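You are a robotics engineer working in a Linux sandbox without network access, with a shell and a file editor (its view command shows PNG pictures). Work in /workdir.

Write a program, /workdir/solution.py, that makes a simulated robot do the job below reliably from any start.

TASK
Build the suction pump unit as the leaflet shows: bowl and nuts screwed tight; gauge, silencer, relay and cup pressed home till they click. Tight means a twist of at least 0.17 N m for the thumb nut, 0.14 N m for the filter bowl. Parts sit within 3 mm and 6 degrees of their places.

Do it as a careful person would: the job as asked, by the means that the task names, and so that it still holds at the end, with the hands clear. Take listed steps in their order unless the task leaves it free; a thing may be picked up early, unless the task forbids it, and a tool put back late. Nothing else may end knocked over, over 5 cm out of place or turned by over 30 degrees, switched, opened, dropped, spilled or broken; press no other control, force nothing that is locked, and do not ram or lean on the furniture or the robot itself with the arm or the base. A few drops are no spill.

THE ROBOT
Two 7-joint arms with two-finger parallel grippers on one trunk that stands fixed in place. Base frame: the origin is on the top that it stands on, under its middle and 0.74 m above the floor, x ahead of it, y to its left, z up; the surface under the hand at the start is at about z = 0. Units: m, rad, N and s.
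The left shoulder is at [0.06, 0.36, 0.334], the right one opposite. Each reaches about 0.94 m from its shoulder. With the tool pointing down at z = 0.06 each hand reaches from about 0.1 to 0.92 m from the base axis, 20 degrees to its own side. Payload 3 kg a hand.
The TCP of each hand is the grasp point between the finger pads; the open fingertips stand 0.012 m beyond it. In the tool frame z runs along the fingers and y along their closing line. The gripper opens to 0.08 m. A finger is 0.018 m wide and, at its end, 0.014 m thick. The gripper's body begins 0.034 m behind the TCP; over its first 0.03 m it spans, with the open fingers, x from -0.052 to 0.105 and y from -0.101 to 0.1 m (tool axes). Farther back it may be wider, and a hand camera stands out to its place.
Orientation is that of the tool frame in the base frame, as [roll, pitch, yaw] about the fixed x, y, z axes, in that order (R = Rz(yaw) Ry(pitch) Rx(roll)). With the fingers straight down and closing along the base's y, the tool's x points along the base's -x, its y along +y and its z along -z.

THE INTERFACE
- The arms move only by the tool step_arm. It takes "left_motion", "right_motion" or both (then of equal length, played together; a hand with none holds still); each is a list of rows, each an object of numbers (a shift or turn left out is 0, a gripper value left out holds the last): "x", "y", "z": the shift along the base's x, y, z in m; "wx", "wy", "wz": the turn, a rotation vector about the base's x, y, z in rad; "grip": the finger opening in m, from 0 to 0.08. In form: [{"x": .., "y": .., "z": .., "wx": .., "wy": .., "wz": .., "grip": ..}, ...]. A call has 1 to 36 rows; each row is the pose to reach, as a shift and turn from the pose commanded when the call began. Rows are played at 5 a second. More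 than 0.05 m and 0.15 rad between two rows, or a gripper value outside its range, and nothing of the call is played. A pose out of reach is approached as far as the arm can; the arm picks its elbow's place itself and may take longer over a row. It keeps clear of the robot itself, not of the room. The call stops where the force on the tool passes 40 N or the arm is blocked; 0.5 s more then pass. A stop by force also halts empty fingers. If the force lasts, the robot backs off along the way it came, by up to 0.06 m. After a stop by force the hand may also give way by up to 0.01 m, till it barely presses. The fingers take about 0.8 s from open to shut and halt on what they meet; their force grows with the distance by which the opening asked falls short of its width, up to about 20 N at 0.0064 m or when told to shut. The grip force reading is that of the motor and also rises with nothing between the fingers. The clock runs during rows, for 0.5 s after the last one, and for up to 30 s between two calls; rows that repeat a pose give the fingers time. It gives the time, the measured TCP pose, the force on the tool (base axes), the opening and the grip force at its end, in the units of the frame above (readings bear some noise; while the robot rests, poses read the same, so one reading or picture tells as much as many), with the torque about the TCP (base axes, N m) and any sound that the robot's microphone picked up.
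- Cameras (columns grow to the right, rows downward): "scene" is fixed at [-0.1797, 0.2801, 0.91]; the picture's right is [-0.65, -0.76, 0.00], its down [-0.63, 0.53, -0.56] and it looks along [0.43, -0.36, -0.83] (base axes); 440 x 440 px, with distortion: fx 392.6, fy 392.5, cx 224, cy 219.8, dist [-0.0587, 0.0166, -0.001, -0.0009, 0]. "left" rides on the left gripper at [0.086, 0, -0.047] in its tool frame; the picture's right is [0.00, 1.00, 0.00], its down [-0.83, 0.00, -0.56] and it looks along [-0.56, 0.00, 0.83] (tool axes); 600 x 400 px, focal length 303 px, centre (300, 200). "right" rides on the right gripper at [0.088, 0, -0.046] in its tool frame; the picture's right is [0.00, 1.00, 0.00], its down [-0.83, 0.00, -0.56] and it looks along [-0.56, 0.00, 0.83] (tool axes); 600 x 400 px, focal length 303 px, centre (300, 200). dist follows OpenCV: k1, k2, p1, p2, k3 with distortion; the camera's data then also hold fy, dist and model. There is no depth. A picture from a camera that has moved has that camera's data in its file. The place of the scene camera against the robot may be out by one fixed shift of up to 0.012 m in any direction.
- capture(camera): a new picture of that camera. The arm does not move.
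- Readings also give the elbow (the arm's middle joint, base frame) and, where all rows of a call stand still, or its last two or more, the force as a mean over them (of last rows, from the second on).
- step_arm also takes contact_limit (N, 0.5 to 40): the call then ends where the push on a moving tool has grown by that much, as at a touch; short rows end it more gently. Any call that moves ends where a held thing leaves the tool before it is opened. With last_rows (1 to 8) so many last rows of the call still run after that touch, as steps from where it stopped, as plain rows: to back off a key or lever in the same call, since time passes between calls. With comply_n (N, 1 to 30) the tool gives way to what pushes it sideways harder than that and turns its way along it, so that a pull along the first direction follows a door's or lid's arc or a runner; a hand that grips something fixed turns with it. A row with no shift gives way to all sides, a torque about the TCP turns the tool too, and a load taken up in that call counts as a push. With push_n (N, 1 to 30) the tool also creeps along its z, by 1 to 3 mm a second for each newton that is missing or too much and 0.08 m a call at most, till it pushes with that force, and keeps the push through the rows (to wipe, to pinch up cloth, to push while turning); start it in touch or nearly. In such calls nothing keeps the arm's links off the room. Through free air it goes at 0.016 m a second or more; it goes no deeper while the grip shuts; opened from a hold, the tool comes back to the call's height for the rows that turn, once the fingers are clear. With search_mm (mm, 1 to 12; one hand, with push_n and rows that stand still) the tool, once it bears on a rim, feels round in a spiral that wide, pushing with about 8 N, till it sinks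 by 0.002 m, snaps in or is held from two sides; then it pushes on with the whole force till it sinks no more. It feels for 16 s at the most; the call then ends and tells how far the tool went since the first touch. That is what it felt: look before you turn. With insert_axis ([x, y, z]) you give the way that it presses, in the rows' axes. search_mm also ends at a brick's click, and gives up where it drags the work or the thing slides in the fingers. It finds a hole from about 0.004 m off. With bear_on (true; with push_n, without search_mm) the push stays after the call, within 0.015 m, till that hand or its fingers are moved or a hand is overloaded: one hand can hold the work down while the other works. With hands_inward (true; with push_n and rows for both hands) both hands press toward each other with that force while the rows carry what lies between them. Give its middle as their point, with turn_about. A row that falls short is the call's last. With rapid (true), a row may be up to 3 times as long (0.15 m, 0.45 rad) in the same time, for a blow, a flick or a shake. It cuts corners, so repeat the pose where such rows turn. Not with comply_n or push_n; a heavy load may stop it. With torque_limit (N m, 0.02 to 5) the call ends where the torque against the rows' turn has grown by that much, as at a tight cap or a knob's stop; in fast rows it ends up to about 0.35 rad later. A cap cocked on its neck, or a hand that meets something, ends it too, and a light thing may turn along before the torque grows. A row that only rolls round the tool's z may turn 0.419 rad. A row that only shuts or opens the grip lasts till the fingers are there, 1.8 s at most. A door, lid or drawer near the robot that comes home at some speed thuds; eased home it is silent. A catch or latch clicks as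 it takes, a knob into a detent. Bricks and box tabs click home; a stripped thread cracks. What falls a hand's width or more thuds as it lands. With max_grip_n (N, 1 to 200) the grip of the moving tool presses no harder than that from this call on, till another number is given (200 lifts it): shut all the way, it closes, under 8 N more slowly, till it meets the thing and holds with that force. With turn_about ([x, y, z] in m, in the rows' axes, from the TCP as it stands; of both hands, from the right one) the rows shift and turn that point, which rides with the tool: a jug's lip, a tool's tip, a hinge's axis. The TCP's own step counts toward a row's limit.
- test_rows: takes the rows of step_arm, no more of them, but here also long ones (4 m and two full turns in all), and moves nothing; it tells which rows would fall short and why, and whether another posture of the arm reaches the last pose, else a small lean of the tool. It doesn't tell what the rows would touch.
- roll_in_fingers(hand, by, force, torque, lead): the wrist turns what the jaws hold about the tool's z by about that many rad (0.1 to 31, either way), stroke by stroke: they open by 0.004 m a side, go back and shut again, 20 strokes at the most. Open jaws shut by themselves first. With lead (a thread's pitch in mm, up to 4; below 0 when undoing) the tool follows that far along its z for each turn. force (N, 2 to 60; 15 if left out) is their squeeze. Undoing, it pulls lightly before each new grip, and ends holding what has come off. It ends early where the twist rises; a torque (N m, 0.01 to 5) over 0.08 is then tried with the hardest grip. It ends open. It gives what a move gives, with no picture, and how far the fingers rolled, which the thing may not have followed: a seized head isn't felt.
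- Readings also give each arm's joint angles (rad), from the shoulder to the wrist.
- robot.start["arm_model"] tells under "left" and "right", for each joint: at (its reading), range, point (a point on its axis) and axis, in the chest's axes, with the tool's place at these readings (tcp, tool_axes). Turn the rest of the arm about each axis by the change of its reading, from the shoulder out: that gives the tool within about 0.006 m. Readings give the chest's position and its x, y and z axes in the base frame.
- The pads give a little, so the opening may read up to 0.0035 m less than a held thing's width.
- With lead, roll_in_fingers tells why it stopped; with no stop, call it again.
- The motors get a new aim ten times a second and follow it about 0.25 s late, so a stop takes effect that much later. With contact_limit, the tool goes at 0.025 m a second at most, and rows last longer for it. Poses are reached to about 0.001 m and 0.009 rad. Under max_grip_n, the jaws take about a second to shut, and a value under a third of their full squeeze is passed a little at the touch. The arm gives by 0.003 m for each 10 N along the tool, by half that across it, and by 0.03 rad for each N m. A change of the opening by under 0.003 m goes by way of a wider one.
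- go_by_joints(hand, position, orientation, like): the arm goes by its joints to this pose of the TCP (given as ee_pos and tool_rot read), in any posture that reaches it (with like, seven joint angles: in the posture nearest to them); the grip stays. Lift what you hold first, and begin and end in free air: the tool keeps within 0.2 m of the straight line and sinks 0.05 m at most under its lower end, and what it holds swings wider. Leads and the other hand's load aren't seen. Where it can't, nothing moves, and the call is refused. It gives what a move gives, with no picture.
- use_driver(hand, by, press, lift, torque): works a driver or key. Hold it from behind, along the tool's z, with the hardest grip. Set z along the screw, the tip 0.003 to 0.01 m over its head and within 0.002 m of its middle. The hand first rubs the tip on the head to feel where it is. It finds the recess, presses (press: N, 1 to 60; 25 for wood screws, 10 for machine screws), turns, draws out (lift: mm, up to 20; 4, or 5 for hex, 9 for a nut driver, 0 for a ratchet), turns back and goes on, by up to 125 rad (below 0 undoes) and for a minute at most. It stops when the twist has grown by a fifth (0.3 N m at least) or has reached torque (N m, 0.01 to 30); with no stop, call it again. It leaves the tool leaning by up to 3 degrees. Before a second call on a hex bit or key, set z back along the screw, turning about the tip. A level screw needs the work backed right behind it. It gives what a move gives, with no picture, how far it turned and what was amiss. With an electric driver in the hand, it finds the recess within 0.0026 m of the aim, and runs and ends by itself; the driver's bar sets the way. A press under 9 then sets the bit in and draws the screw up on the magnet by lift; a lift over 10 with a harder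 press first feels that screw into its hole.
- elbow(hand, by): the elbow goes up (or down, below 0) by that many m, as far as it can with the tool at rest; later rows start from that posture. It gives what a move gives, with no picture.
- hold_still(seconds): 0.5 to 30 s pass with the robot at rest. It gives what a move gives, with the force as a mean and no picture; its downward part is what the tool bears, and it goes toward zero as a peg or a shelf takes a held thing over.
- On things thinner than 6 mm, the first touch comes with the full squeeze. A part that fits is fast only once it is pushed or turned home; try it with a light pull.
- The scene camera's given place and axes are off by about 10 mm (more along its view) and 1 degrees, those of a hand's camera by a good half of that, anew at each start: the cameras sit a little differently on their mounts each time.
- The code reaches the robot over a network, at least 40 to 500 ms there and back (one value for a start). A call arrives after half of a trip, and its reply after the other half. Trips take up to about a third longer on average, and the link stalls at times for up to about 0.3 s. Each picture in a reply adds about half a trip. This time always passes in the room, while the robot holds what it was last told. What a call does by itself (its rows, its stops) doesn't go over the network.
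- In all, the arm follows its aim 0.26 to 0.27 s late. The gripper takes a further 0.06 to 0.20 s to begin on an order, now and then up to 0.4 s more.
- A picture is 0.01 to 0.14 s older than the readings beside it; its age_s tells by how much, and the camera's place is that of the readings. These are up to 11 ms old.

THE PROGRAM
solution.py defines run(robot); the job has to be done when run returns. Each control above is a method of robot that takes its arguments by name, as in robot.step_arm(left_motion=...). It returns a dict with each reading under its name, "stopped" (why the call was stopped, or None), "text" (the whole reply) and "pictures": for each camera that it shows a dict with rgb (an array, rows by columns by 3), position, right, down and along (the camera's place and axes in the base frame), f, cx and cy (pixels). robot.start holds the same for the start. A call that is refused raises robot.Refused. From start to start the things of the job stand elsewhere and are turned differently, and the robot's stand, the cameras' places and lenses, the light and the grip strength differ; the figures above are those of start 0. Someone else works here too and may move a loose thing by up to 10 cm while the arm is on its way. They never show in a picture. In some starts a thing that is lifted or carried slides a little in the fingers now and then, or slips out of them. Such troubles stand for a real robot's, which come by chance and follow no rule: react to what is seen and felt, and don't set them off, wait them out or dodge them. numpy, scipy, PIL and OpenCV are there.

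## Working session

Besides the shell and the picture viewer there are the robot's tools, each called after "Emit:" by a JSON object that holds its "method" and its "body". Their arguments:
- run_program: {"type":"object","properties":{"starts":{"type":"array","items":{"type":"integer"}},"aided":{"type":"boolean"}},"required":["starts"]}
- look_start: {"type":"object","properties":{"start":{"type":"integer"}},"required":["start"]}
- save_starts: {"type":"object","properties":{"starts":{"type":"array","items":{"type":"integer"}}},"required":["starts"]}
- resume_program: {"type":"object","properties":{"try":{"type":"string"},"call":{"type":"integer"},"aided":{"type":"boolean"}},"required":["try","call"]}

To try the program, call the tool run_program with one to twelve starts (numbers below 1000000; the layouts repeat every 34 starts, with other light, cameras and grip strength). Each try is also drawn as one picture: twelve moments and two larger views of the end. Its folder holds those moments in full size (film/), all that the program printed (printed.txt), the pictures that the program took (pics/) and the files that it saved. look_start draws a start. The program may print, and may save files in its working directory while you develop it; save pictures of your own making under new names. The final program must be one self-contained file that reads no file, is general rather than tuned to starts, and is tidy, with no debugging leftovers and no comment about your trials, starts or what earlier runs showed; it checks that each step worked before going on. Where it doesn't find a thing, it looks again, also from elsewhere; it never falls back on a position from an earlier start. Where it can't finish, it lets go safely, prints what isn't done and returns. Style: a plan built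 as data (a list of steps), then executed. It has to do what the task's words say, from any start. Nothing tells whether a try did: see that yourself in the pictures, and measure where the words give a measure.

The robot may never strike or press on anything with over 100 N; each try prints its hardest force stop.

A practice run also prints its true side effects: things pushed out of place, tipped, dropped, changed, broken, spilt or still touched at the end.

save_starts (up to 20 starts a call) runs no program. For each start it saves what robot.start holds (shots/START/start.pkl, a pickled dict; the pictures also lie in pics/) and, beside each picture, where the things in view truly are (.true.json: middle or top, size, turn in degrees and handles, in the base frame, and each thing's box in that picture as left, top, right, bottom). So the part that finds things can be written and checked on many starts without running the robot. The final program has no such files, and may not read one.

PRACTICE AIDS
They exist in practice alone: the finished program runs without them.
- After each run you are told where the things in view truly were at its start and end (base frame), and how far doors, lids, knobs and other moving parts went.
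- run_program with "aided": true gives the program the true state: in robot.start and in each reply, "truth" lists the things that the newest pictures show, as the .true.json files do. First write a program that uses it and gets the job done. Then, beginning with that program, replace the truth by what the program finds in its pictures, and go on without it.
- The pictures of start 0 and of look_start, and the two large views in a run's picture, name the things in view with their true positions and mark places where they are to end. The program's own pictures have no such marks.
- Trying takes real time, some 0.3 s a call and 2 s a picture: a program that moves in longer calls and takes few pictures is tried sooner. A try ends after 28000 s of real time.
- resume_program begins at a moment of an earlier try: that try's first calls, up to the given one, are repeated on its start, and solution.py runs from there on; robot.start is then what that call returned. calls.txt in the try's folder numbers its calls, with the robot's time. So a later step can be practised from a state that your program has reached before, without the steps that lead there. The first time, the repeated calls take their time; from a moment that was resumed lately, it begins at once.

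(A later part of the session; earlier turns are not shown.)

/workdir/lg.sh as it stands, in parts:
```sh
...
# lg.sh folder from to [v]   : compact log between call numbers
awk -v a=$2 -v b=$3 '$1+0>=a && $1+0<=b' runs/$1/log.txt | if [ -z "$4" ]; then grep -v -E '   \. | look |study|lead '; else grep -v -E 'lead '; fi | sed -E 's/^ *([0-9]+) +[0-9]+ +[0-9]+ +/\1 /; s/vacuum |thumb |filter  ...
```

Emit:
{"method": "run_program", "body": {"starts": [34,35,36,37,38,39,40,41,42,43,44,45], "aided": true}}

```text
start 34: the program ran to its end; ended at 248 s after 127 calls; force stops 0; side effects: none; picture: runs/018_start34/film.png
truly, at the start (base frame, m): pump chassis middle [0.261, -0.126, 0.041], turned -86.0 degrees; rubber pad middle [0.021, 0.151, 0.006], turned 150.0 degrees; vacuum pump middle [0.106, 0.16, 0.03], turned -146.0 degrees; clamp plate middle [0.385, 0.128, 0.023], turned -88.0 degrees; filter element middle [0.366, -0.443, 0.009], turned -2.0 degrees; valve coil middle [0.292, -0.369, 0.023], turned 57.0 degrees; thumb nut middle [0.325, 0.113, 0.015], turned -98.0 degrees; thumb nut middle [0.28, 0.083, 0.015], turned 155.0 degrees; filter bowl middle [0.109, -0.144, 0.024], turned -139.0 degrees; vacuum gauge middle [0.418, -0.301, 0.014], turned -41.0 degrees; bronze silencer middle [0.168, -0.449, 0.008], turned 123.0 degrees; relay middle [0.422, -0.102, 0.016], turned 37.0 degrees; suction cup middle [0.387, -0.497, 0.014], turned -135.0 degrees; leaflet middle [0.596, -0.185, 0.154], turned -88.0 degrees; small parts board middle [0.285, -0.345, 0.014], turned -90.0 degrees
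truly, at the end (base frame, m): pump chassis middle [0.261, -0.126, 0.041], turned -86.0 degrees; rubber pad middle [0.021, 0.151, 0.006], turned 150.0 degrees; vacuum pump middle [0.106, 0.16, 0.03], turned -146.0 degrees; clamp plate middle [0.385, 0.128, 0.023], turned -88.0 degrees; filter element middle [0.366, -0.443, 0.009], turned -2.0 degrees; valve coil middle [0.292, -0.369, 0.023], turned 57.0 degrees; thumb nut middle [0.325, 0.113, 0.015], turned -98.0 degrees; thumb nut middle [0.28, 0.083, 0.015], turned 155.0 degrees; filter bowl middle [0.109, -0.144, 0.024], turned -139.0 degrees; vacuum gauge middle [0.418, -0.301, 0.014], turned -41.0 degrees; bronze silencer middle [0.168, -0.449, 0.008], turned 123.0 degrees; relay middle [0.422, -0.102, 0.016], turned 37.0 degrees; suction cup middle [0.387, -0.497, 0.014], turned -135.0 degrees; leaflet middle [0.596, -0.185, 0.154], turned -88.0 degrees; large parts board middle [0.3, 0.125, 0.01], turned -88.0 degrees; small parts board middle [0.285, -0.345, 0.014], turned -90.0 degrees

start 35: the program ran to its end; ended at 259 s after 124 calls; force stops 0; side effects: none; picture: runs/018_start35/film.png
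truly, at the start (base frame, m): pump chassis middle [0.275, -0.19, 0.041], turned 8.0 degrees; rubber pad middle [0.394, 0.218, 0.006], turned 83.0 degrees; vacuum pump middle [0.435, -0.041, 0.035], turned 118.0 degrees; clamp plate middle [0.44, 0.075, 0.023], turned -89.0 degrees; filter element middle [0.459, -0.289, 0.015], turned -77.0 degrees; thumb nut middle [0.47, -0.198, 0.007], turned 173.0 degrees; thumb nut middle [0.278, 0.027, 0.015], turned 141.0 degrees; thumb nut middle [0.119, -0.022, 0.007], turned -149.0 degrees; filter bowl middle [0.253, -0.351, 0.032], turned 63.0 degrees; vacuum gauge middle [0.439, -0.481, 0.021], turned -54.0 degrees; bronze silencer middle [0.426, -0.541, 0.008], turned 13.0 degrees; relay middle [0.285, 0.116, 0.024], turned -160.0 degrees; suction cup middle [0.35, -0.491, 0.014], turned -147.0 degrees; leaflet middle [0.645, -0.212, 0.154], turned -84.0 degrees; large parts board middle [0.355, 0.074, 0.01], turned -89.0 degrees; small parts board middle [0.335, -0.395, 0.014], turned -90.0 degrees
truly, at the end (base frame, m): pump chassis middle [0.275, -0.19, 0.041], turned 8.0 degrees; rubber pad middle [0.394, 0.218, 0.006], turned 83.0 degrees; vacuum pump middle [0.435, -0.041, 0.035], turned 118.0 degrees; clamp plate middle [0.44, 0.075, 0.023], turned -89.0 degrees; filter element middle [0.459, -0.289, 0.015], turned -77.0 degrees; thumb nut middle [0.47, -0.198, 0.007], turned 173.0 degrees; thumb nut middle [0.278, 0.027, 0.015], turned 141.0 degrees; thumb nut middle [0.119, -0.022, 0.007], turned -149.0 degrees; filter bowl middle [0.253, -0.351, 0.032], turned 63.0 degrees; vacuum gauge middle [0.439, -0.481, 0.021], turned -54.0 degrees; bronze silencer middle [0.426, -0.541, 0.008], turned 13.0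 degrees; relay middle [0.285, 0.116, 0.024], turned -160.0 degrees; suction cup middle [0.35, -0.491, 0.014], turned -147.0 degrees; large parts board middle [0.355, 0.074, 0.01], turned -89.0 degrees; red plug middle [0.41, 0.274, 0.008], turned -90.0 degrees; red lead middle [0.293, 0.31, 0.003]

start 36: the program ran to its end; ended at 206 s after 112 calls; force stops 0; side effects: none; picture: runs/018_start36/film.png
truly, at the start (base frame, m): pump chassis middle [0.318, -0.122, 0.041], turned -89.0 degrees; rubber pad middle [0.32, 0.286, 0.006], turned -149.0 degrees; vacuum pump middle [0.281, 0.049, 0.038], turned -70.0 degrees; clamp plate middle [0.43, 0.13, 0.023], turned -90.0 degrees; filter element middle [0.459, -0.197, 0.015], turned -169.0 degrees; valve coil middle [0.124, -0.251, 0.015], turned 65.0 degrees; thumb nut middle [0.209, -0.004, 0.007], turned -108.0 degrees; thumb nut middle [0.133, 0.113, 0.007], turned -100.0 degrees; thumb nut middle [0.269, 0.125, 0.015], turned 113.0 degrees; filter bowl middle [0.443, -0.06, 0.024], turned -93.0 degrees; vacuum gauge middle [0.221, -0.395, 0.021], turned -13.0 degrees; bronze silencer middle [0.212, -0.135, 0.022], turned -76.0 degrees; relay middle [0.169, -0.163, 0.016], turned 165.0 degrees; suction cup middle [0.426, -0.494, 0.014], turned 52.0 degrees; small parts board middle [0.351, -0.349, 0.014], turned -95.0 degrees; leaflet middle [0.631, -0.097, 0.154], turned -97.0 degrees
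truly, at the end (base frame, m): pump chassis middle [0.318, -0.122, 0.041], turned -89.0 degrees; rubber pad middle [0.32, 0.286, 0.006], turned -149.0 degrees; vacuum pump middle [0.281, 0.049, 0.038], turned -70.0 degrees; clamp plate middle [0.43, 0.13, 0.023], turned -90.0 degrees; filter element middle [0.459, -0.197, 0.015], turned -169.0 degrees; valve coil middle [0.124, -0.251, 0.015], turned 65.0 degrees; thumb nut middle [0.209, -0.004, 0.007], turned -108.0 degrees; thumb nut middle [0.133, 0.113, 0.007], turned -100.0 degrees; thumb nut middle [0.269, 0.125, 0.015], turned 113.0 degrees; filter bowl middle [0.443, -0.06, 0.024], turned -93.0 degrees; bronze silencer middle [0.212, -0.135, 0.022], turned -76.0 degrees; relay middle [0.169, -0.163, 0.016], turned 165.0 degrees; suction cup middle [0.426, -0.494, 0.014], turned 52.0 degrees; small parts board middle [0.351, -0.349, 0.014], turned -95.0 degrees; large parts board middle [0.345, 0.13, 0.01], turned -90.0 degrees; leaflet middle [0.631, -0.097, 0.154], turned -97.0 degrees

start 37: the program ran to its end; ended at 254 s after 130 calls; force stops 0; side effects: none; picture: runs/018_start37/film.png
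truly, at the start (base frame, m): pump chassis middle [0.314, -0.363, 0.041], turned -94.0 degrees; rubber pad middle [0.121, -0.181, 0.006], turned -126.0 degrees; vacuum pump middle [0.097, -0.222, 0.03], turned 109.0 degrees; clamp plate middle [0.43, -0.12, 0.023], turned -90.0 degrees; filter element middle [0.519, -0.664, 0.015], turned -97.0 degrees; valve coil middle [0.4, -0.712, 0.015], turned -57.0 degrees; thumb nut middle [0.433, -0.012, 0.01], turned 92.0 degrees; thumb nut middle [0.105, -0.057, 0.007], turned 12.0 degrees; thumb nut middle [0.329, -0.028, 0.015], turned -155.0 degrees; filter bowl middle [0.106, -0.63, 0.024], turned 172.0 degrees; vacuum gauge middle [0.163, -0.507, 0.021], turned -41.0 degrees; bronze silencer middle [0.47, -0.333, 0.022], turned -58.0 degrees; relay middle [0.312, 0.027, 0.016], turned 121.0 degrees; suction cup middle [0.131, -0.691, 0.014], turned 169.0 degrees; red plug middle [0.41, 0.074, 0.008], turned -90.0 degrees; large parts board middle [0.345, -0.12, 0.01], turned -90.0 degrees
truly, at the end (base frame, m): pump chassis middle [0.314, -0.363, 0.041], turned -94.0 degrees; rubber pad middle [0.121, -0.181, 0.006], turned -126.0 degrees; vacuum pump middle [0.097, -0.222, 0.03], turned 109.0 degrees; clamp plate middle [0.43, -0.12, 0.023], turned -90.0 degrees; filter element middle [0.519, -0.664, 0.015], turned -97.0 degrees; thumb nut middle [0.433, -0.012, 0.01], turned 92.0 degrees; thumb nut middle [0.105, -0.057, 0.007], turned 12.0 degrees; thumb nut middle [0.329, -0.028, 0.015], turned -155.0 degrees; filter bowl middle [0.106, -0.63, 0.024], turned 172.0 degrees; vacuum gauge middle [0.163, -0.507, 0.021], turned -41.0 degrees; bronze silencer middle [0.47, -0.333, 0.022], turned -58.0 degrees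; relay middle [0.312, 0.027, 0.016], turned 121.0 degrees; red lead middle [0.293, 0.11, 0.003]; red plug middle [0.41, 0.074, 0.008], turned -90.0 degrees; large parts board middle [0.345, -0.12, 0.01], turned -90.0 degrees; red plug middle [0.41, 0.146, 0.008], turned -90.0 degrees

start 38: the program ran to its end; ended at 227 s after 123 calls; force stops 0; side effects: none; picture: runs/018_start38/film.png
truly, at the start (base frame, m): pump chassis middle [0.309, -0.115, 0.041], turned -97.0 degrees; rubber pad middle [0.14, 0.017, 0.006], turned -71.0 degrees; vacuum pump middle [0.118, 0.238, 0.03], turned 105.0 degrees; clamp plate middle [0.43, 0.13, 0.023], turned -90.0 degrees; filter element middle [0.461, -0.016, 0.015], turned -121.0 degrees; valve coil middle [0.084, -0.194, 0.015], turned -45.0 degrees; thumb nut middle [0.328, 0.128, 0.015], turned 124.0 degrees; thumb nut middle [0.465, 0.037, 0.015], turned -151.0 degrees; thumb nut middle [0.168, -0.126, 0.007], turned 170.0 degrees; filter bowl middle [0.463, -0.085, 0.024], turned -107.0 degrees; vacuum gauge middle [0.449, -0.317, 0.029], turned -115.0 degrees; bronze silencer middle [0.322, -0.288, 0.016], turned 59.0 degrees; relay middle [0.3, 0.289, 0.016], turned -36.0 degrees; suction cup middle [0.282, -0.484, 0.014], turned 101.0 degrees; leaflet middle [0.618, -0.214, 0.154], turned -90.0 degrees; red plug middle [0.41, 0.324, 0.008], turned -90.0 degrees
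truly, at the end (base frame, m): pump chassis middle [0.309, -0.115, 0.041], turned -97.0 degrees; rubber pad middle [0.14, 0.017, 0.006], turned -71.0 degrees; vacuum pump middle [0.118, 0.238, 0.03], turned 105.0 degrees; clamp plate middle [0.43, 0.13, 0.023], turned -90.0 degrees; filter element middle [0.461, -0.016, 0.015], turned -121.0 degrees; valve coil middle [0.084, -0.194, 0.015], turned -45.0 degrees; thumb nut middle [0.328, 0.128, 0.015], turned 124.0 degrees; thumb nut middle [0.465, 0.037, 0.015], turned -151.0 degrees; thumb nut middle [0.168, -0.126, 0.007], turned 170.0 degrees; filter bowl middle [0.463, -0.085, 0.024], turned -107.0 degrees; vacuum gauge middle [0.449, -0.317, 0.029], turned -115.0 degrees; bronze silencer middle [0.322, -0.288, 0.016], turned 59.0 degrees; relay middle [0.3, 0.289, 0.016], turned -36.0 degrees; suction cup middle [0.282, -0.484, 0.014], turned 101.0 degrees; red plug middle [0.41, 0.324, 0.008], turned -90.0 degrees; red lead middle [0.293, 0.36, 0.003]

start 39: the program ran to its end; ended at 260 s after 127 calls; force stops 0; side effects: none; picture: runs/018_start39/film.png
truly, at the start (base frame, m): pump chassis middle [0.243, -0.174, 0.041], turned -91.0 degrees; rubber pad middle [0.213, -0.009, 0.013], turned 56.0 degrees; vacuum pump middle [0.132, 0.229, 0.03], turned -25.0 degrees; clamp plate middle [0.43, 0.08, 0.023], turned -90.0 degrees; filter element middle [0.403, -0.237, 0.015], turned 71.0 degrees; valve coil middle [0.492, -0.446, 0.015], turned -168.0 degrees; thumb nut middle [0.331, 0.163, 0.015], turned 161.0 degrees; thumb nut middle [0.38, -0.004, 0.015], turned -174.0 degrees; thumb nut middle [0.121, 0.001, 0.007], turned 97.0 degrees; filter bowl middle [0.43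, -0.504, 0.017], turned -8.0 degrees; vacuum gauge middle [0.444, -0.17, 0.021], turned 120.0 degrees; bronze silencer middle [0.298, -0.517, 0.022], turned -14.0 degrees; relay middle [0.318, 0.102, 0.024], turned -31.0 degrees; suction cup middle [0.365, -0.373, 0.022], turned -78.0 degrees; leaflet middle [0.643, -0.07, 0.154], turned -84.0 degrees; small parts board middle [0.335, -0.395, 0.014], turned -90.0 degrees
truly, at the end (base frame, m): pump chassis middle [0.243, -0.174, 0.041], turned -91.0 degrees; rubber pad middle [0.213, -0.009, 0.013], turned 56.0 degrees; vacuum pump middle [0.132, 0.229, 0.03], turned -25.0 degrees; clamp plate middle [0.43, 0.08, 0.023], turned -90.0 degrees; filter element middle [0.403, -0.237, 0.015], turned 71.0 degrees; valve coil middle [0.58, -0.412, 0.015], turned -174.0 degrees; thumb nut middle [0.331, 0.163, 0.015], turned 161.0 degrees; thumb nut middle [0.38, -0.004, 0.015], turned -174.0 degrees; thumb nut middle [0.121, 0.001, 0.007], turned 97.0 degrees; filter bowl middle [0.43, -0.504, 0.017], turned -8.0 degrees; vacuum gauge middle [0.444, -0.17, 0.021], turned 120.0 degrees; bronze silencer middle [0.298, -0.517, 0.022], turned -14.0 degrees; relay middle [0.318, 0.102, 0.024], turned -31.0 degrees; suction cup middle [0.365, -0.373, 0.022], turned -78.0 degrees; large parts board middle [0.345, 0.08, 0.01], turned -90.0 degrees; red plug middle [0.41, 0.274, 0.008], turned -90.0 degrees

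start 40: the program ran to its end; ended at 236 s after 119 calls; force stops 0; side effects: none; picture: runs/018_start40/film.png
truly, at the start (base frame, m): pump chassis middle [0.31, -0.17, 0.041], turned -90.0 degrees; rubber pad middle [0.157, -0.071, 0.006], turned 14.0 degrees; vacuum pump middle [0.447, -0.151, 0.03], turned 140.0 degrees; clamp plate middle [0.447, 0.075, 0.023], turned -90.0 degrees; filter element middle [0.421, -0.322, 0.015], turned -24.0 degrees; thumb nut middle [0.334, 0.241, 0.007], turned -141.0 degrees; thumb nut middle [0.266, 0.096, 0.015], turned -122.0 degrees; filter bowl middle [0.294, -0.408, 0.032], turned 99.0 degrees; vacuum gauge middle [0.359, -0.34, 0.018], turned -178.0 degrees; bronze silencer middle [0.174, -0.268, 0.022], turned -112.0 degrees; relay middle [0.191, -0.175, 0.016], turned -152.0 degrees; suction cup middle [0.111, -0.216, 0.014], turned 19.0 degrees; leaflet middle [0.631, -0.134, 0.154], turned -88.0 degrees; large parts board middle [0.362, 0.075, 0.01], turned -90.0 degrees; small parts board middle [0.243, -0.402, 0.014], turned -97.0 degrees
truly, at the end (base frame, m): pump chassis middle [0.31, -0.17, 0.041], turned -90.0 degrees; rubber pad middle [0.157, -0.071, 0.006], turned 14.0 degrees; vacuum pump middle [0.447, -0.151, 0.03], turned 140.0 degrees; clamp plate middle [0.447, 0.075, 0.023], turned -90.0 degrees; filter element middle [0.421, -0.322, 0.015], turned -24.0 degrees; valve coil middle [0.099, -0.482, 0.013], turned -46.0 degrees; thumb nut middle [0.21, 0.228, 0.007], turned 14.0 degrees; thumb nut middle [0.266, 0.096, 0.015], turned -122.0 degrees; filter bowl middle [0.294, -0.408, 0.032], turned 99.0 degrees; vacuum gauge middle [0.359, -0.34, 0.018],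 turned -178.0 degrees; bronze silencer middle [0.174, -0.268, 0.022], turned -112.0 degrees; relay middle [0.191, -0.175, 0.016], turned -152.0 degrees; suction cup middle [0.111, -0.216, 0.014], turned 19.0 degrees; large parts board middle [0.362, 0.075, 0.01], turned -90.0 degrees; small parts board middle [0.243, -0.402, 0.014], turned -97.0 degrees; leaflet middle [0.631, -0.134, 0.154], turned -88.0 degrees

start 41: the program ran to its end; ended at 267 s after 119 calls; force stops 0; side effects: none; picture: runs/018_start41/film.png
truly, at the start (base frame, m): pump chassis middle [0.301, -0.262, 0.041], turned -95.0 degrees; rubber pad middle [0.452, -0.207, 0.006], turned -83.0 degrees; vacuum pump middle [0.13, 0.082, 0.03], turned 140.0 degrees; clamp plate middle [0.43, -0.02, 0.023], turned -90.0 degrees; filter element middle [0.18, -0.453, 0.015], turned 178.0 degrees; valve coil middle [0.33, -0.616, 0.015], turned -65.0 degrees; thumb nut middle [0.127, -0.204, 0.007], turned 105.0 degrees; thumb nut middle [0.192, 0.141, 0.007], turned -43.0 degrees; thumb nut middle [0.291, 0.137, 0.007], turned 59.0 degrees; filter bowl middle [0.42, -0.559, 0.032], turned 149.0 degrees; vacuum gauge middle [0.456, -0.448, 0.021], turned 38.0 degrees; bronze silencer middle [0.253, -0.455, 0.016], turned 12.0 degrees; relay middle [0.181, -0.241, 0.016], turned -106.0 degrees; suction cup middle [0.227, -0.637, 0.014], turned 79.0 degrees; small parts board middle [0.335, -0.495, 0.014], turned -90.0 degrees; leaflet middle [0.628, -0.339, 0.154], turned -88.0 degrees
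truly, at the end (base frame, m): pump chassis middle [0.301, -0.262, 0.041], turned -95.0 degrees; clamp plate middle [0.43, -0.02, 0.023], turned -90.0 degrees; thumb nut middle [0.127, -0.204, 0.007], turned 105.0 degrees; thumb nut middle [0.192, 0.141, 0.007], turned -43.0 degrees; thumb nut middle [0.291, 0.137, 0.007], turned 59.0 degrees; relay middle [0.181, -0.241, 0.016], turned -106.0 degrees; large parts board middle [0.345, -0.02, 0.01], turned -90.0 degrees

start 42: the program ran to its end; ended at 261 s after 128 calls; force stops 0; side effects: none; picture: runs/018_start42/film.png
truly, at the start (base frame, m): pump chassis middle [0.302, -0.265, 0.041], turned -93.0 degrees; rubber pad middle [0.107, 0.077, 0.011], turned -53.0 degrees; vacuum pump middle [0.107, 0.007, 0.034], turned 151.0 degrees; clamp plate middle [0.342, 0.0, 0.023], turned -85.0 degrees; filter element middle [0.182, -0.22, 0.015], turned -126.0 degrees; valve coil middle [0.321, -0.599, 0.013], turned 14.0 degrees; thumb nut middle [0.227, -0.099, 0.015], turned 121.0 degrees; thumb nut middle [0.432, -0.182, 0.007], turned 114.0 degrees; thumb nut middle [0.175, 0.035, 0.015], turned 36.0 degrees; filter bowl middle [0.165, -0.543, 0.024], turned 52.0 degrees; vacuum gauge middle [0.432, -0.62, 0.021], turned 79.0 degrees; bronze silencer middle [0.414, -0.4, 0.022], turned -145.0 degrees; relay middle [0.135, -0.203, 0.016], turned 151.0 degrees; suction cup middle [0.325, -0.486, 0.022], turned 40.0 degrees; small parts board middle [0.335, -0.495, 0.014], turned -90.0 degrees; leaflet middle [0.644, -0.242, 0.154], turned -94.0 degrees
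truly, at the end (base frame, m): pump chassis middle [0.302, -0.265, 0.041], turned -93.0 degrees; rubber pad middle [0.107, 0.077, 0.011], turned -53.0 degrees; vacuum pump middle [0.107, 0.007, 0.034], turned 151.0 degrees; clamp plate middle [0.342, 0.0, 0.023], turned -85.0 degrees; filter element middle [0.182, -0.22, 0.015], turned -126.0 degrees; valve coil middle [0.321, -0.599, 0.013], turned 14.0 degrees; thumb nut middle [0.227, -0.099, 0.015], turned 121.0 degrees; thumb nut middle [0.432, -0.182, 0.007], turned 114.0 degrees; thumb nut middle [0.175, 0.035, 0.015], turned 36.0 degrees; vacuum gauge middle [0.432, -0.62, 0.021], turned 79.0 degrees; bronze silencer middle [0.414, -0.4, 0.022], turned -145.0 degrees; relay middle [0.135, -0.203, 0.016], turned 151.0 degrees; suction cup middle [0.325, -0.486, 0.022], turned 40.0 degrees; large parts board middle [0.258, -0.007, 0.01], turned -85.0 degrees; small parts board middle [0.335, -0.495, 0.014], turned -90.0 degrees; red lead middle [0.293, 0.21, 0.003]

start 43: the program ran to its end; ended at 240 s after 125 calls; force stops 0; side effects: none; picture: runs/018_start43/film.png
truly, at the start (base frame, m): pump chassis middle [0.306, -0.165, 0.041], turned -87.0 degrees; rubber pad middle [0.17, 0.049, 0.006], turned -66.0 degrees; vacuum pump middle [0.201, 0.221, 0.03], turned -103.0 degrees; clamp plate middle [0.43, 0.08, 0.023], turned -90.0 degrees; filter element middle [0.462, -0.499, 0.015], turned -41.0 degrees; valve coil middle [0.394, -0.51, 0.015], turned 24.0 degrees; thumb nut middle [0.478, -0.075, 0.007], turned -123.0 degrees; thumb nut middle [0.535, 0.14, 0.007], turned -170.0 degrees; thumb nut middle [0.172, -0.2, 0.007], turned -28.0 degrees; filter bowl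 middle [0.468, -0.341, 0.024], turned 162.0 degrees; vacuum gauge middle [0.177, -0.135, 0.021], turned -154.0 degrees; relay middle [0.47, -0.225, 0.016], turned 5.0 degrees; suction cup middle [0.216, -0.33, 0.022], turned 28.0 degrees; leaflet middle [0.631, -0.263, 0.154], turned -93.0 degrees; large parts board middle [0.345, 0.08, 0.01], turned -90.0 degrees; red plug middle [0.41, 0.274, 0.008], turned -90.0 degrees
truly, at the end (base frame, m): pump chassis middle [0.306, -0.165, 0.041], turned -87.0 degrees; rubber pad middle [0.17, 0.049, 0.006], turned -66.0 degrees; vacuum pump middle [0.201, 0.221, 0.03], turned -103.0 degrees; clamp plate middle [0.43, 0.08, 0.023], turned -90.0 degrees; thumb nut middle [0.478, -0.075, 0.007], turned -123.0 degrees; thumb nut middle [0.535, 0.14, 0.007], turned -170.0 degrees; thumb nut middle [0.172, -0.2, 0.007], turned -28.0 degrees; filter bowl middle [0.468, -0.341, 0.024], turned 162.0 degrees; vacuum gauge middle [0.177, -0.135, 0.021], turned -154.0 degrees; bronze silencer middle [0.168, -0.441, 0.022], turned 27.0 degrees; relay middle [0.47, -0.225, 0.016], turned 5.0 degrees; suction cup middle [0.216, -0.33, 0.022], turned 28.0 degrees; leaflet middle [0.631, -0.263, 0.154], turned -93.0 degrees; small parts board middle [0.29, -0.397, 0.014], turned -90.0 degrees; large parts board middle [0.345, 0.08, 0.01], turned -90.0 degrees

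start 44: the program ran to its end; ended at 235 s after 125 calls; force stops 0; side effects: none; picture: runs/018_start44/film.png
truly, at the start (base frame, m): pump chassis middle [0.31, -0.17, 0.041], turned -90.0 degrees; rubber pad middle [0.429, -0.024, 0.013], turned 54.0 degrees; vacuum pump middle [0.35, 0.215, 0.03], turned -33.0 degrees; clamp plate middle [0.43, 0.08, 0.023], turned -90.0 degrees; filter element middle [0.187, -0.091, 0.015], turned 134.0 degrees; valve coil middle [0.184, -0.398, 0.023], turned 169.0 degrees; thumb nut middle [0.16, 0.057, 0.007], turned 56.0 degrees; thumb nut middle [0.169, -0.212, 0.007], turned 37.0 degrees; thumb nut middle [0.554, 0.184, 0.007], turned 60.0 degrees; filter bowl middle [0.465, -0.523, 0.024], turned -90.0 degrees; vacuum gauge middle [0.254, -0.467, 0.029], turned 60.0 degrees; bronze silencer middle [0.271, -0.363, 0.016], turned 87.0 degrees; relay middle [0.435, -0.284, 0.016], turned 6.0 degrees; suction cup middle [0.491, -0.362, 0.014], turned -100.0 degrees; small parts board middle [0.292, -0.405, 0.014], turned -91.0 degrees; leaflet middle [0.635, -0.231, 0.154], turned -91.0 degrees
truly, at the end (base frame, m): pump chassis middle [0.31, -0.17, 0.041], turned -90.0 degrees; rubber pad middle [0.429, -0.024, 0.013], turned 54.0 degrees; filter element middle [0.187, -0.091, 0.015], turned 134.0 degrees; valve coil middle [0.184, -0.398, 0.023], turned 169.0 degrees; thumb nut middle [0.16, 0.057, 0.007], turned 56.0 degrees; thumb nut middle [0.169, -0.212, 0.007], turned 37.0 degrees; filter bowl middle [0.465, -0.523, 0.024], turned -90.0 degrees; vacuum gauge middle [0.254, -0.467, 0.029], turned 60.0 degrees; bronze silencer middle [0.271, -0.363, 0.016], turned 87.0 degrees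; relay middle [0.435, -0.284, 0.016], turned 6.0 degrees; suction cup middle [0.491, -0.362, 0.014], turned -100.0 degrees; leaflet middle [0.635, -0.231, 0.154], turned -91.0 degrees; small parts board middle [0.292, -0.405, 0.014], turned -91.0 degrees; large parts board middle [0.345, 0.08, 0.01], turned -90.0 degrees

start 45: the program ran to its end; ended at 311 s after 138 calls; force stops 0; side effects: none; picture: runs/018_start45/film.png
truly, at the start (base frame, m): pump chassis middle [0.299, -0.18, 0.041], turned 175.0 degrees; rubber pad middle [0.077, 0.149, 0.006], turned 19.0 degrees; vacuum pump middle [0.343, 0.101, 0.038], turned 14.0 degrees; clamp plate middle [0.43, 0.08, 0.023], turned -90.0 degrees; filter element middle [0.183, -0.357, 0.015], turned 92.0 degrees; valve coil middle [0.163, -0.427, 0.015], turned 27.0 degrees; thumb nut middle [0.105, -0.015, 0.007], turned -28.0 degrees; thumb nut middle [0.441, 0.187, 0.01], turned 120.0 degrees; thumb nut middle [0.228, 0.088, 0.015], turned 159.0 degrees; filter bowl middle [0.335, -0.529, 0.024], turned 0.0 degrees; vacuum gauge middle [0.497, -0.313, 0.021], turned -87.0 degrees; bronze silencer middle [0.276, -0.376, 0.016], turned -91.0 degrees; relay middle [0.293, -0.06, 0.016], turned -107.0 degrees; suction cup middle [0.405, -0.499, 0.014], turned -66.0 degrees; leaflet middle [0.643, -0.142, 0.154], turned -92.0 degrees; small parts board middle [0.358, -0.376, 0.014], turned -84.0 degrees
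truly, at the end (base frame, m): pump chassis middle [0.299, -0.18, 0.041], turned 175.0 degrees; rubber pad middle [0.077, 0.149, 0.006], turned 19.0 degrees; vacuum pump middle [0.343, 0.101, 0.038], turned 14.0 degrees; clamp plate middle [0.43, 0.08, 0.023], turned -90.0 degrees; valve coil middle [0.163, -0.427, 0.015], turned 27.0 degrees; thumb nut middle [0.105, -0.015, 0.007], turned -28.0 degrees; thumb nut middle [0.441, 0.187, 0.01], turned 120.0 degrees; thumb nut middle [0.228, 0.088, 0.015], turned 159.0 degrees; vacuum gauge middle [0.497, -0.313, 0.021], turned -87.0 degrees; relay middle [0.293, -0.06, 0.016], turned -107.0 degrees; suction cup middle [0.405, -0.499, 0.014], turned -66.0 degrees; large parts board middle [0.345, 0.08, 0.01], turned -90.0 degrees; small parts board middle [0.358, -0.376, 0.014], turned -84.0 degrees; leaflet middle [0.643, -0.142, 0.154], turned -92.0 degrees; red plug middle [0.41, 0.274, 0.008], turned -90.0 degrees; red lead middle [0.293, 0.31, 0.003]
```

```bash
cd /workdir && cp -r runs/018_* keep/ && for s in $(seq 34 45); do echo "== $s"; grep -E 'WALL|missing|FOUND|!!|END|Trace|REFUSED' keep/018_start$s/log.txt | sed -E 's/^ *[0-9]+ +[0-9]+ +[0-9]+ +//; s/vacuum |thumb |filter |bronze |suction |rubber |clamp |valve //g; s/FOUND <//; s/\[[-0-9 ]+\] t/t/; s/ y-?[0-9]+//g; s/<stand.*//; s/> (0\.[0-9][0-9])[0-9]*/ \1/' | cut -c1-110 | tr '\n' ';' ; tail -1 keep/018_start$s/log.txt; done | cut -c1-900
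```

```text
== 34
WALL -0.539 <chassis t0 err[0.4 0.2 -0.2]> ;missing [] spare 41;REFUSED go_by_joints was refused: it found no way there; nothing moved [ 0.82 -1.54  0.26  2.63  0.15  1.32 -1;pad t0 err[0.1 -0.1 -0.0]> 1.1046779486643403;pump t0 err[0.4 0.1 -0.3] 0.87;plate t0 err[-0.2 -0.2 -0.9] 0.91;nut t0 err[-0.3 -0.8 -0.5] 0.93;nut t0 err[-0.4 -0.5 -0.5] 0.90;coil t0 err[0.1 0.2 0.0] 0.97;element t90 err[0.2 0.8 0.6] 0.83;nut t0 err[-0.3 -0.4 -0.5] 0.86;bowl t0 err[0.1 0.5 -0.2] 0.84;silencer t89 err[-1.0 -0.4 -0.7] 0.71;gauge t55 err[0.3 0.2 0.9] 0.50;cup t0 err[-0.1 -0.1 -0.0] 0.89;relay t0 err[0.2 0.7 0.7] 0.81;END;126  248  51  END
== 35
WALL -0.589 <chassis t0 err[-0.1 0.3 -0.2]> ;missing [] spare 26;pad t0 err[0.3 -0.3 0.0] 0.91;pump t13 err[0.3 0.3 0.4] 0.74;plate t0 err[0.4 0.3 -0.5] 0.88;nut t1 err[0.4 -0.5 0.3] 0.79;nut t0 err[0.3 -0.0 -0.5] 0.64;coil t0 err[-0.2 0.3 -0.0] 0.99;element t1 err[0.2 0.4 0.6] 0.86;nut t0 err[0.3 -0.4 -0.5]> 1.0108782389389104;bowl t0 err[0.4 -0.0 0.6] 0.74;silencer t90 err[0.5 -0.1 -0.0] 0.70;gauge t92 err[0.0 0.7 0.3] 0.63;cup t0 err[0.2 -0.0 0.0] 0.95;relay t0 err[0.2 0.2 -0.2] 0.66;END;124  258  42  END
== 36
WALL -0.537 <chassis t0 err[0.3 0.4 -0.2]> ;missing [] spare 17;pad t0 err[-0.5 -0.6 0.0]> 1.1022173916959899;pump t0 err[0.3 -0.0 -0.2] 0.76;plate t0 err[-0.1 0.2 -0.4] 0.99;nut t0 err[-0.2 -0.3 -0.5]> 1.051986199734062;nut t0 err[-0.1 -0.2 -0.5] 0.93;coil t0 err[-0.7 -0.5 0.0] 0.99;element t0 err[-0.3 0.3 0.0] 0.76;nut t0 err[0.3 0.1 -0.5] 0.98;bowl t0 err[0.4 -0.1 -0.2] 0.87;silencer t0 err[0.0 0.0 0.0] 0.74;gauge t1 err[-0.4 -0.0 -0.0] 0.67;cup t0 err[-0.2 0.1 -0.0] 0.91;relay t0 err[-0.1 0.6 -0.2] 0.85;END;112  206  38  END
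== 37
WALL -0.789 <chassis t0 err[0.4 0.6 -0.2]> ;missing [] spare 39;pad t0 err[0.5 0.5 0.0]> 1.0291446111233804;pump t0 err[-0.4 -0.1 -0.3] 0.66;plate t0 err[-0.2 0.2 -0.2] 0.90;nut t3 err[0.7 0.2 0.3] T0 0.97;nut t42 err[-0.0 0.1 0.8] 0.74;coil t0 err[0.1 0.1 0.7]> 1.0147967383216414;element t0 err[0.3 -0.0 0.0] 0.86;nut t0 err[-0.1 0.2 -0.5] 0.81;bowl t0 err[0.4 -0.3 -0.2] 0.84;silencer t0 err[0.0 0.3 -0.0] 0.85;gauge t0 err[0.5 -0.2 -0.5] 0.62;cup t2 err[0.4 0.6 0.6] 0.79;relay t1 err[-0.2 0.5 1.0] 0.71;END;130  254  44  END
== 38
WALL -0.539 <chassis t0 err[-0.0 0.1 -0.2]> ;missing [] spare 33;pad t0 err[0.3 0.6 0.0]> 1.0447866069318168;pump t0 err[-0.5 -0.7 0.8] 0.68;plate t0 err[-0.1 -0.0 -0.2] 0.80;nut t0 err[-0.3 -0.7 -0.5] 0.70;nut t0 err[0.1 -0.0 -0.5] 0.91;coil t0 err[-0.2 -0.0 0.0]> 1.0956377288132477;element t0 err[0.2 0.0 -0.0] 0.86;nut t0 err[-0.1 -0.4 -0.5] 0.78;bowl t0 err[0.1 0.1 -0.2] 0.79;silencer t89 err[-0.1 -0.1 0.5] 0.70;gauge t0 err[0.1 0.0 -0.5] 0.56;cup t0 err[0.2 -0.3 0.0]> 1.0016980802443534;relay t0 err[0.1 0.1 -0.2] 0.87;END;123  227  46  END
== 39
WALL -0.587 <chassis t0 err[0.5 0.5 -0.2]> ;missing [] spare 42;pad t14 err[0.1 0.3 -0.1] 0.98;pump t0 err[-0.4 -0.2 -0.3] 0.94;plate t1 err[-0.1 0.1 -0.3] 0.95;nut t0 err[-0.1 0.7 -0.5] 0.67;nut t0 err[-0.0 0.1 -0.5] 0.95;coil t0 err[0.1 -0.6 0.7] 0.85;element t0 err[0.1 0.5 0.0] 0.81;nut t3 err[0.1 -0.2 0.1] T0 0.67;bowl t90 err[0.8 -0.2 0.6] 0.77;silencer t0 err[0.7 0.3 -0.0] 0.91;gauge t1 err[-0.1 0.0 0.4] 0.47;cup t0 err[0.6 0.1 0.7] 0.97;relay t0 err[0.0 -0.1 -0.2] 0.67;END;127  259  50  END
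== 40
!! travel right ([-1.922 -0.956 -0.769 -2.403 -0.098  1.093  0.202], [-2.156 -0.805 -0.627 -2.407 -0.035  1.10;WALL -0.589 <chassis t0 err[0.1 0.1 -0.2]> ;missing [] spare 23;pad t0 err[0.1 0.9 -0.0]> 1.075450133130777;pump t0 err[0.1 0.0 -0.3] 0.75;plate t0 err[-0.0 0.3 -0.6] 0.95;nut t0 err[-0.1 -0.1 -0.5]> 1.0185553914628787;nut t0 err[0.2 -0.0 -0.5]> 1.1137065123979313;coil t90 err[-3.3 -0.8 -1.8] 0.56;element t0 err[-0.2 -0.3 -0.0] 0.84;nut t0 err[-0.1 -0.4 -0.5] 0.91;bowl t0 err[0.6 0.3 -0.2] 0.89;silencer t0 err[0.1 0.1 0.0] 0.89;gauge t39 err[-0.4 -0.4 -0.1] 0.60;cup t0 err[0.1 0.6 0.0] 0.84;relay t0 err[-0.2 0.7 -0.2] 0.84;END;119  236  45  END
== 41
WALL -0.687 <chassis t0 err[0.7 -0.4 -0.2]> ;missing [] spare 37;pad t0 err[-0.0 0.1 0.0]> 1.0423914180485938;pump t0 err[-0.4 -0.4 -0.3] 0.90;plate t1 err[-0.1 0.3 -0.3] 0.92;nut t1 err[0.5 -0.2 0.3] 0.91;nut t0 err[0.3 -0.4 -0.5] 0.73;coil t0 err[0.1 0.5 0.0]> 1.0572445294729034;element t0 err[-0.2 -0.2 0.0] 0.98;nut t0 err[-0.1 0.0 -0.5] 0.88;bowl t0 err[0.4 -0.1 -0.2] 0.86;silencer t90 err[0.3 0.1 0.4] 0.70;gauge t0 err[0.3 0.2 -0.5] 0.50;cup t0 err[-0.1 -0.3 0.0]> 1.0042362340166142;relay t0 err[-0.3 0.5 -0.2] 0.83;END;119  267  47  END
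== 42
WALL -0.689 <chassis t0 err[0.4 0.4 -0.2]> ;missing [] spare 31;pad t11 err[0.3 0.5 -0.4] 0.98;pump t1 err[-3.4 0.4 -0.2] T10 0.50;plate t0 err[0.5 0.5 -0.5] 0.87;nut t0 err[-0.4 0.1 -0.5] 0.79;nut t0 err[0.6 0.4 -0.5] 0.89;coil t90 err[-0.1 0.3 0.9] 0.56;element t0 err[0.1 -0.0 0.0] 0.83;nut t0 err[0.0 -0.1 -0.5]> 1.0173882704829762;bowl t0 err[-0.4 -0.2 -0.2] 0.78;silencer t0 err[0.2 0.2 0.0] 0.84;gauge t0 err[0.3 -0.0 -0.5] 0.57;cup t21 err[-1.6 1.8 0.8] T0 0.60;relay t0 err[0.8 0.2 -0.2] 0.83;END;128  261  47  END
== 43
!! travel right ([-2.211 -0.882 -0.462 -2.724 -0.118  1.415 -0.398], [-2.199 -0.672 -0.868 -2.626  0.063  1.39;REFUSED go_by_joints was refused: it found no way there; nothing moved [ 0.07 -1.58 -0.02  2.67 -0.5   2.55 -0;!! travel right ([-1.965 -1.381 -0.547 -2.616  0.064  1.276  1.602], [-2.497 -0.801 -0.675 -2.695  0.117  1.37;!! travel left ([ 0.563 -1.487 -1.618 -1.057 -0.713  1.988  1.973], [-2.51   1.203  1.107 -1.089 -0.172  2.099;REFUSED go_by_joints was refused: it found no way there; nothing moved [ 1.37  0.62 -0.13  1.6  -0.35  1.23 -1;WALL -0.588 <chassis t0 err[-0.2 -0.1 -0.2]> ;missing [] spare 28;pad t0 err[0.1 -0.0 0.0] 0.98;pump t0 err[-0.6 -0.1 -0.3] 0.81;plate t0 err[-0.1 0.1 -0.4] 0.96;nut t0 err[0.3 0.1 -0.5]> 1.039599032313069;nut t0 err[0.6 0.1 -0.5] 0.86;coil t0 err[0.5 0.8 0.9] 0.92;element t1 err[-0.3 1.0 1.1] 0.82;nut t3 err[0.6 -0.6 0.2] T0 0.62;bowl t0 err[
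== 44
!! travel right ([-1.921 -0.949 -0.766 -2.404 -0.092  1.099  0.202], [-2.158 -0.799 -0.621 -2.407 -0.029  1.11;REFUSED go_by_joints was refused: it found no way there; nothing moved [ 0.06 -1.58 -0.    2.67 -0.48  2.55 -0;!! travel right ([-1.97  -1.394 -0.553 -2.614  0.057  1.26   1.602], [-2.495 -0.809 -0.693 -2.691  0.099  1.37;!! travel left ([ 0.533 -1.466 -1.644 -1.108 -0.683  2.013  1.973], [-2.538  1.189  1.113 -1.138 -0.169  2.118;REFUSED go_by_joints was refused: it found no way there; nothing moved [ 1.34  0.67 -0.08  1.52 -0.37  1.27 -1;WALL -0.587 <chassis t0 err[0.1 -0.0 -0.2]> ;missing [] spare 27;pad t15 err[-0.1 -0.1 0.2] 0.98;pump t0 err[-0.2 -0.2 -0.2] 0.87;plate t0 err[-0.2 -0.2 -0.5] 0.90;nut t1 err[-0.5 -0.2 0.5] 0.93;nut t0 err[-0.3 0.3 -0.5]> 1.1246085776446162;coil t0 err[-0.6 -0.0 0.0]> 1.0205848692790727;element t0 err[-0.7 0.5 0.0]> 1.0057357808656253;nut t0 e
== 45
!! travel right ([-1.919 -0.94  -0.762 -2.404 -0.085  1.106  0.202], [-2.16  -0.79  -0.613 -2.406 -0.02   1.11;REFUSED go_by_joints was refused: it found no way there; nothing moved [ 0.06 -1.58 -0.01  2.67 -0.49  2.55 -0;REFUSED go_by_joints was refused: it found no way there; nothing moved [-0.64 -1.17 -0.11  1.97  0.25  2.53  0;!! travel right ([ 0.031 -0.128  0.366 -2.669  0.557  2.196  1.602], [ 0.126 -0.249  0.155 -2.795  0.404  2.13;WALL -0.589 <chassis t0 err[-0.1 -0.0 -0.2]> ;missing [] spare 36;pad t0 err[0.2 0.2 0.0]> 1.1650967780820543;pump t0 err[-0.1 0.2 -0.2] 0.75;plate t0 err[0.1 -0.0 -0.2] 0.93;nut t0 err[-0.1 0.2 -0.5] 0.91;nut t0 err[-0.1 -0.1 -0.5]> 1.0126800994163692;coil t0 err[0.0 -0.5 0.0]> 1.059191446436218;element t0 err[-0.5 0.3 -0.0] 0.69;nut t49 err[0.3 0.1 0.3] 0.86;bowl t1 err[-0.1 0.7 0.7] 0.77;silencer t91 err[-0.2 -0.3 1.0] 0.65;gauge t91 err[-0.3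 -0.1 0
```

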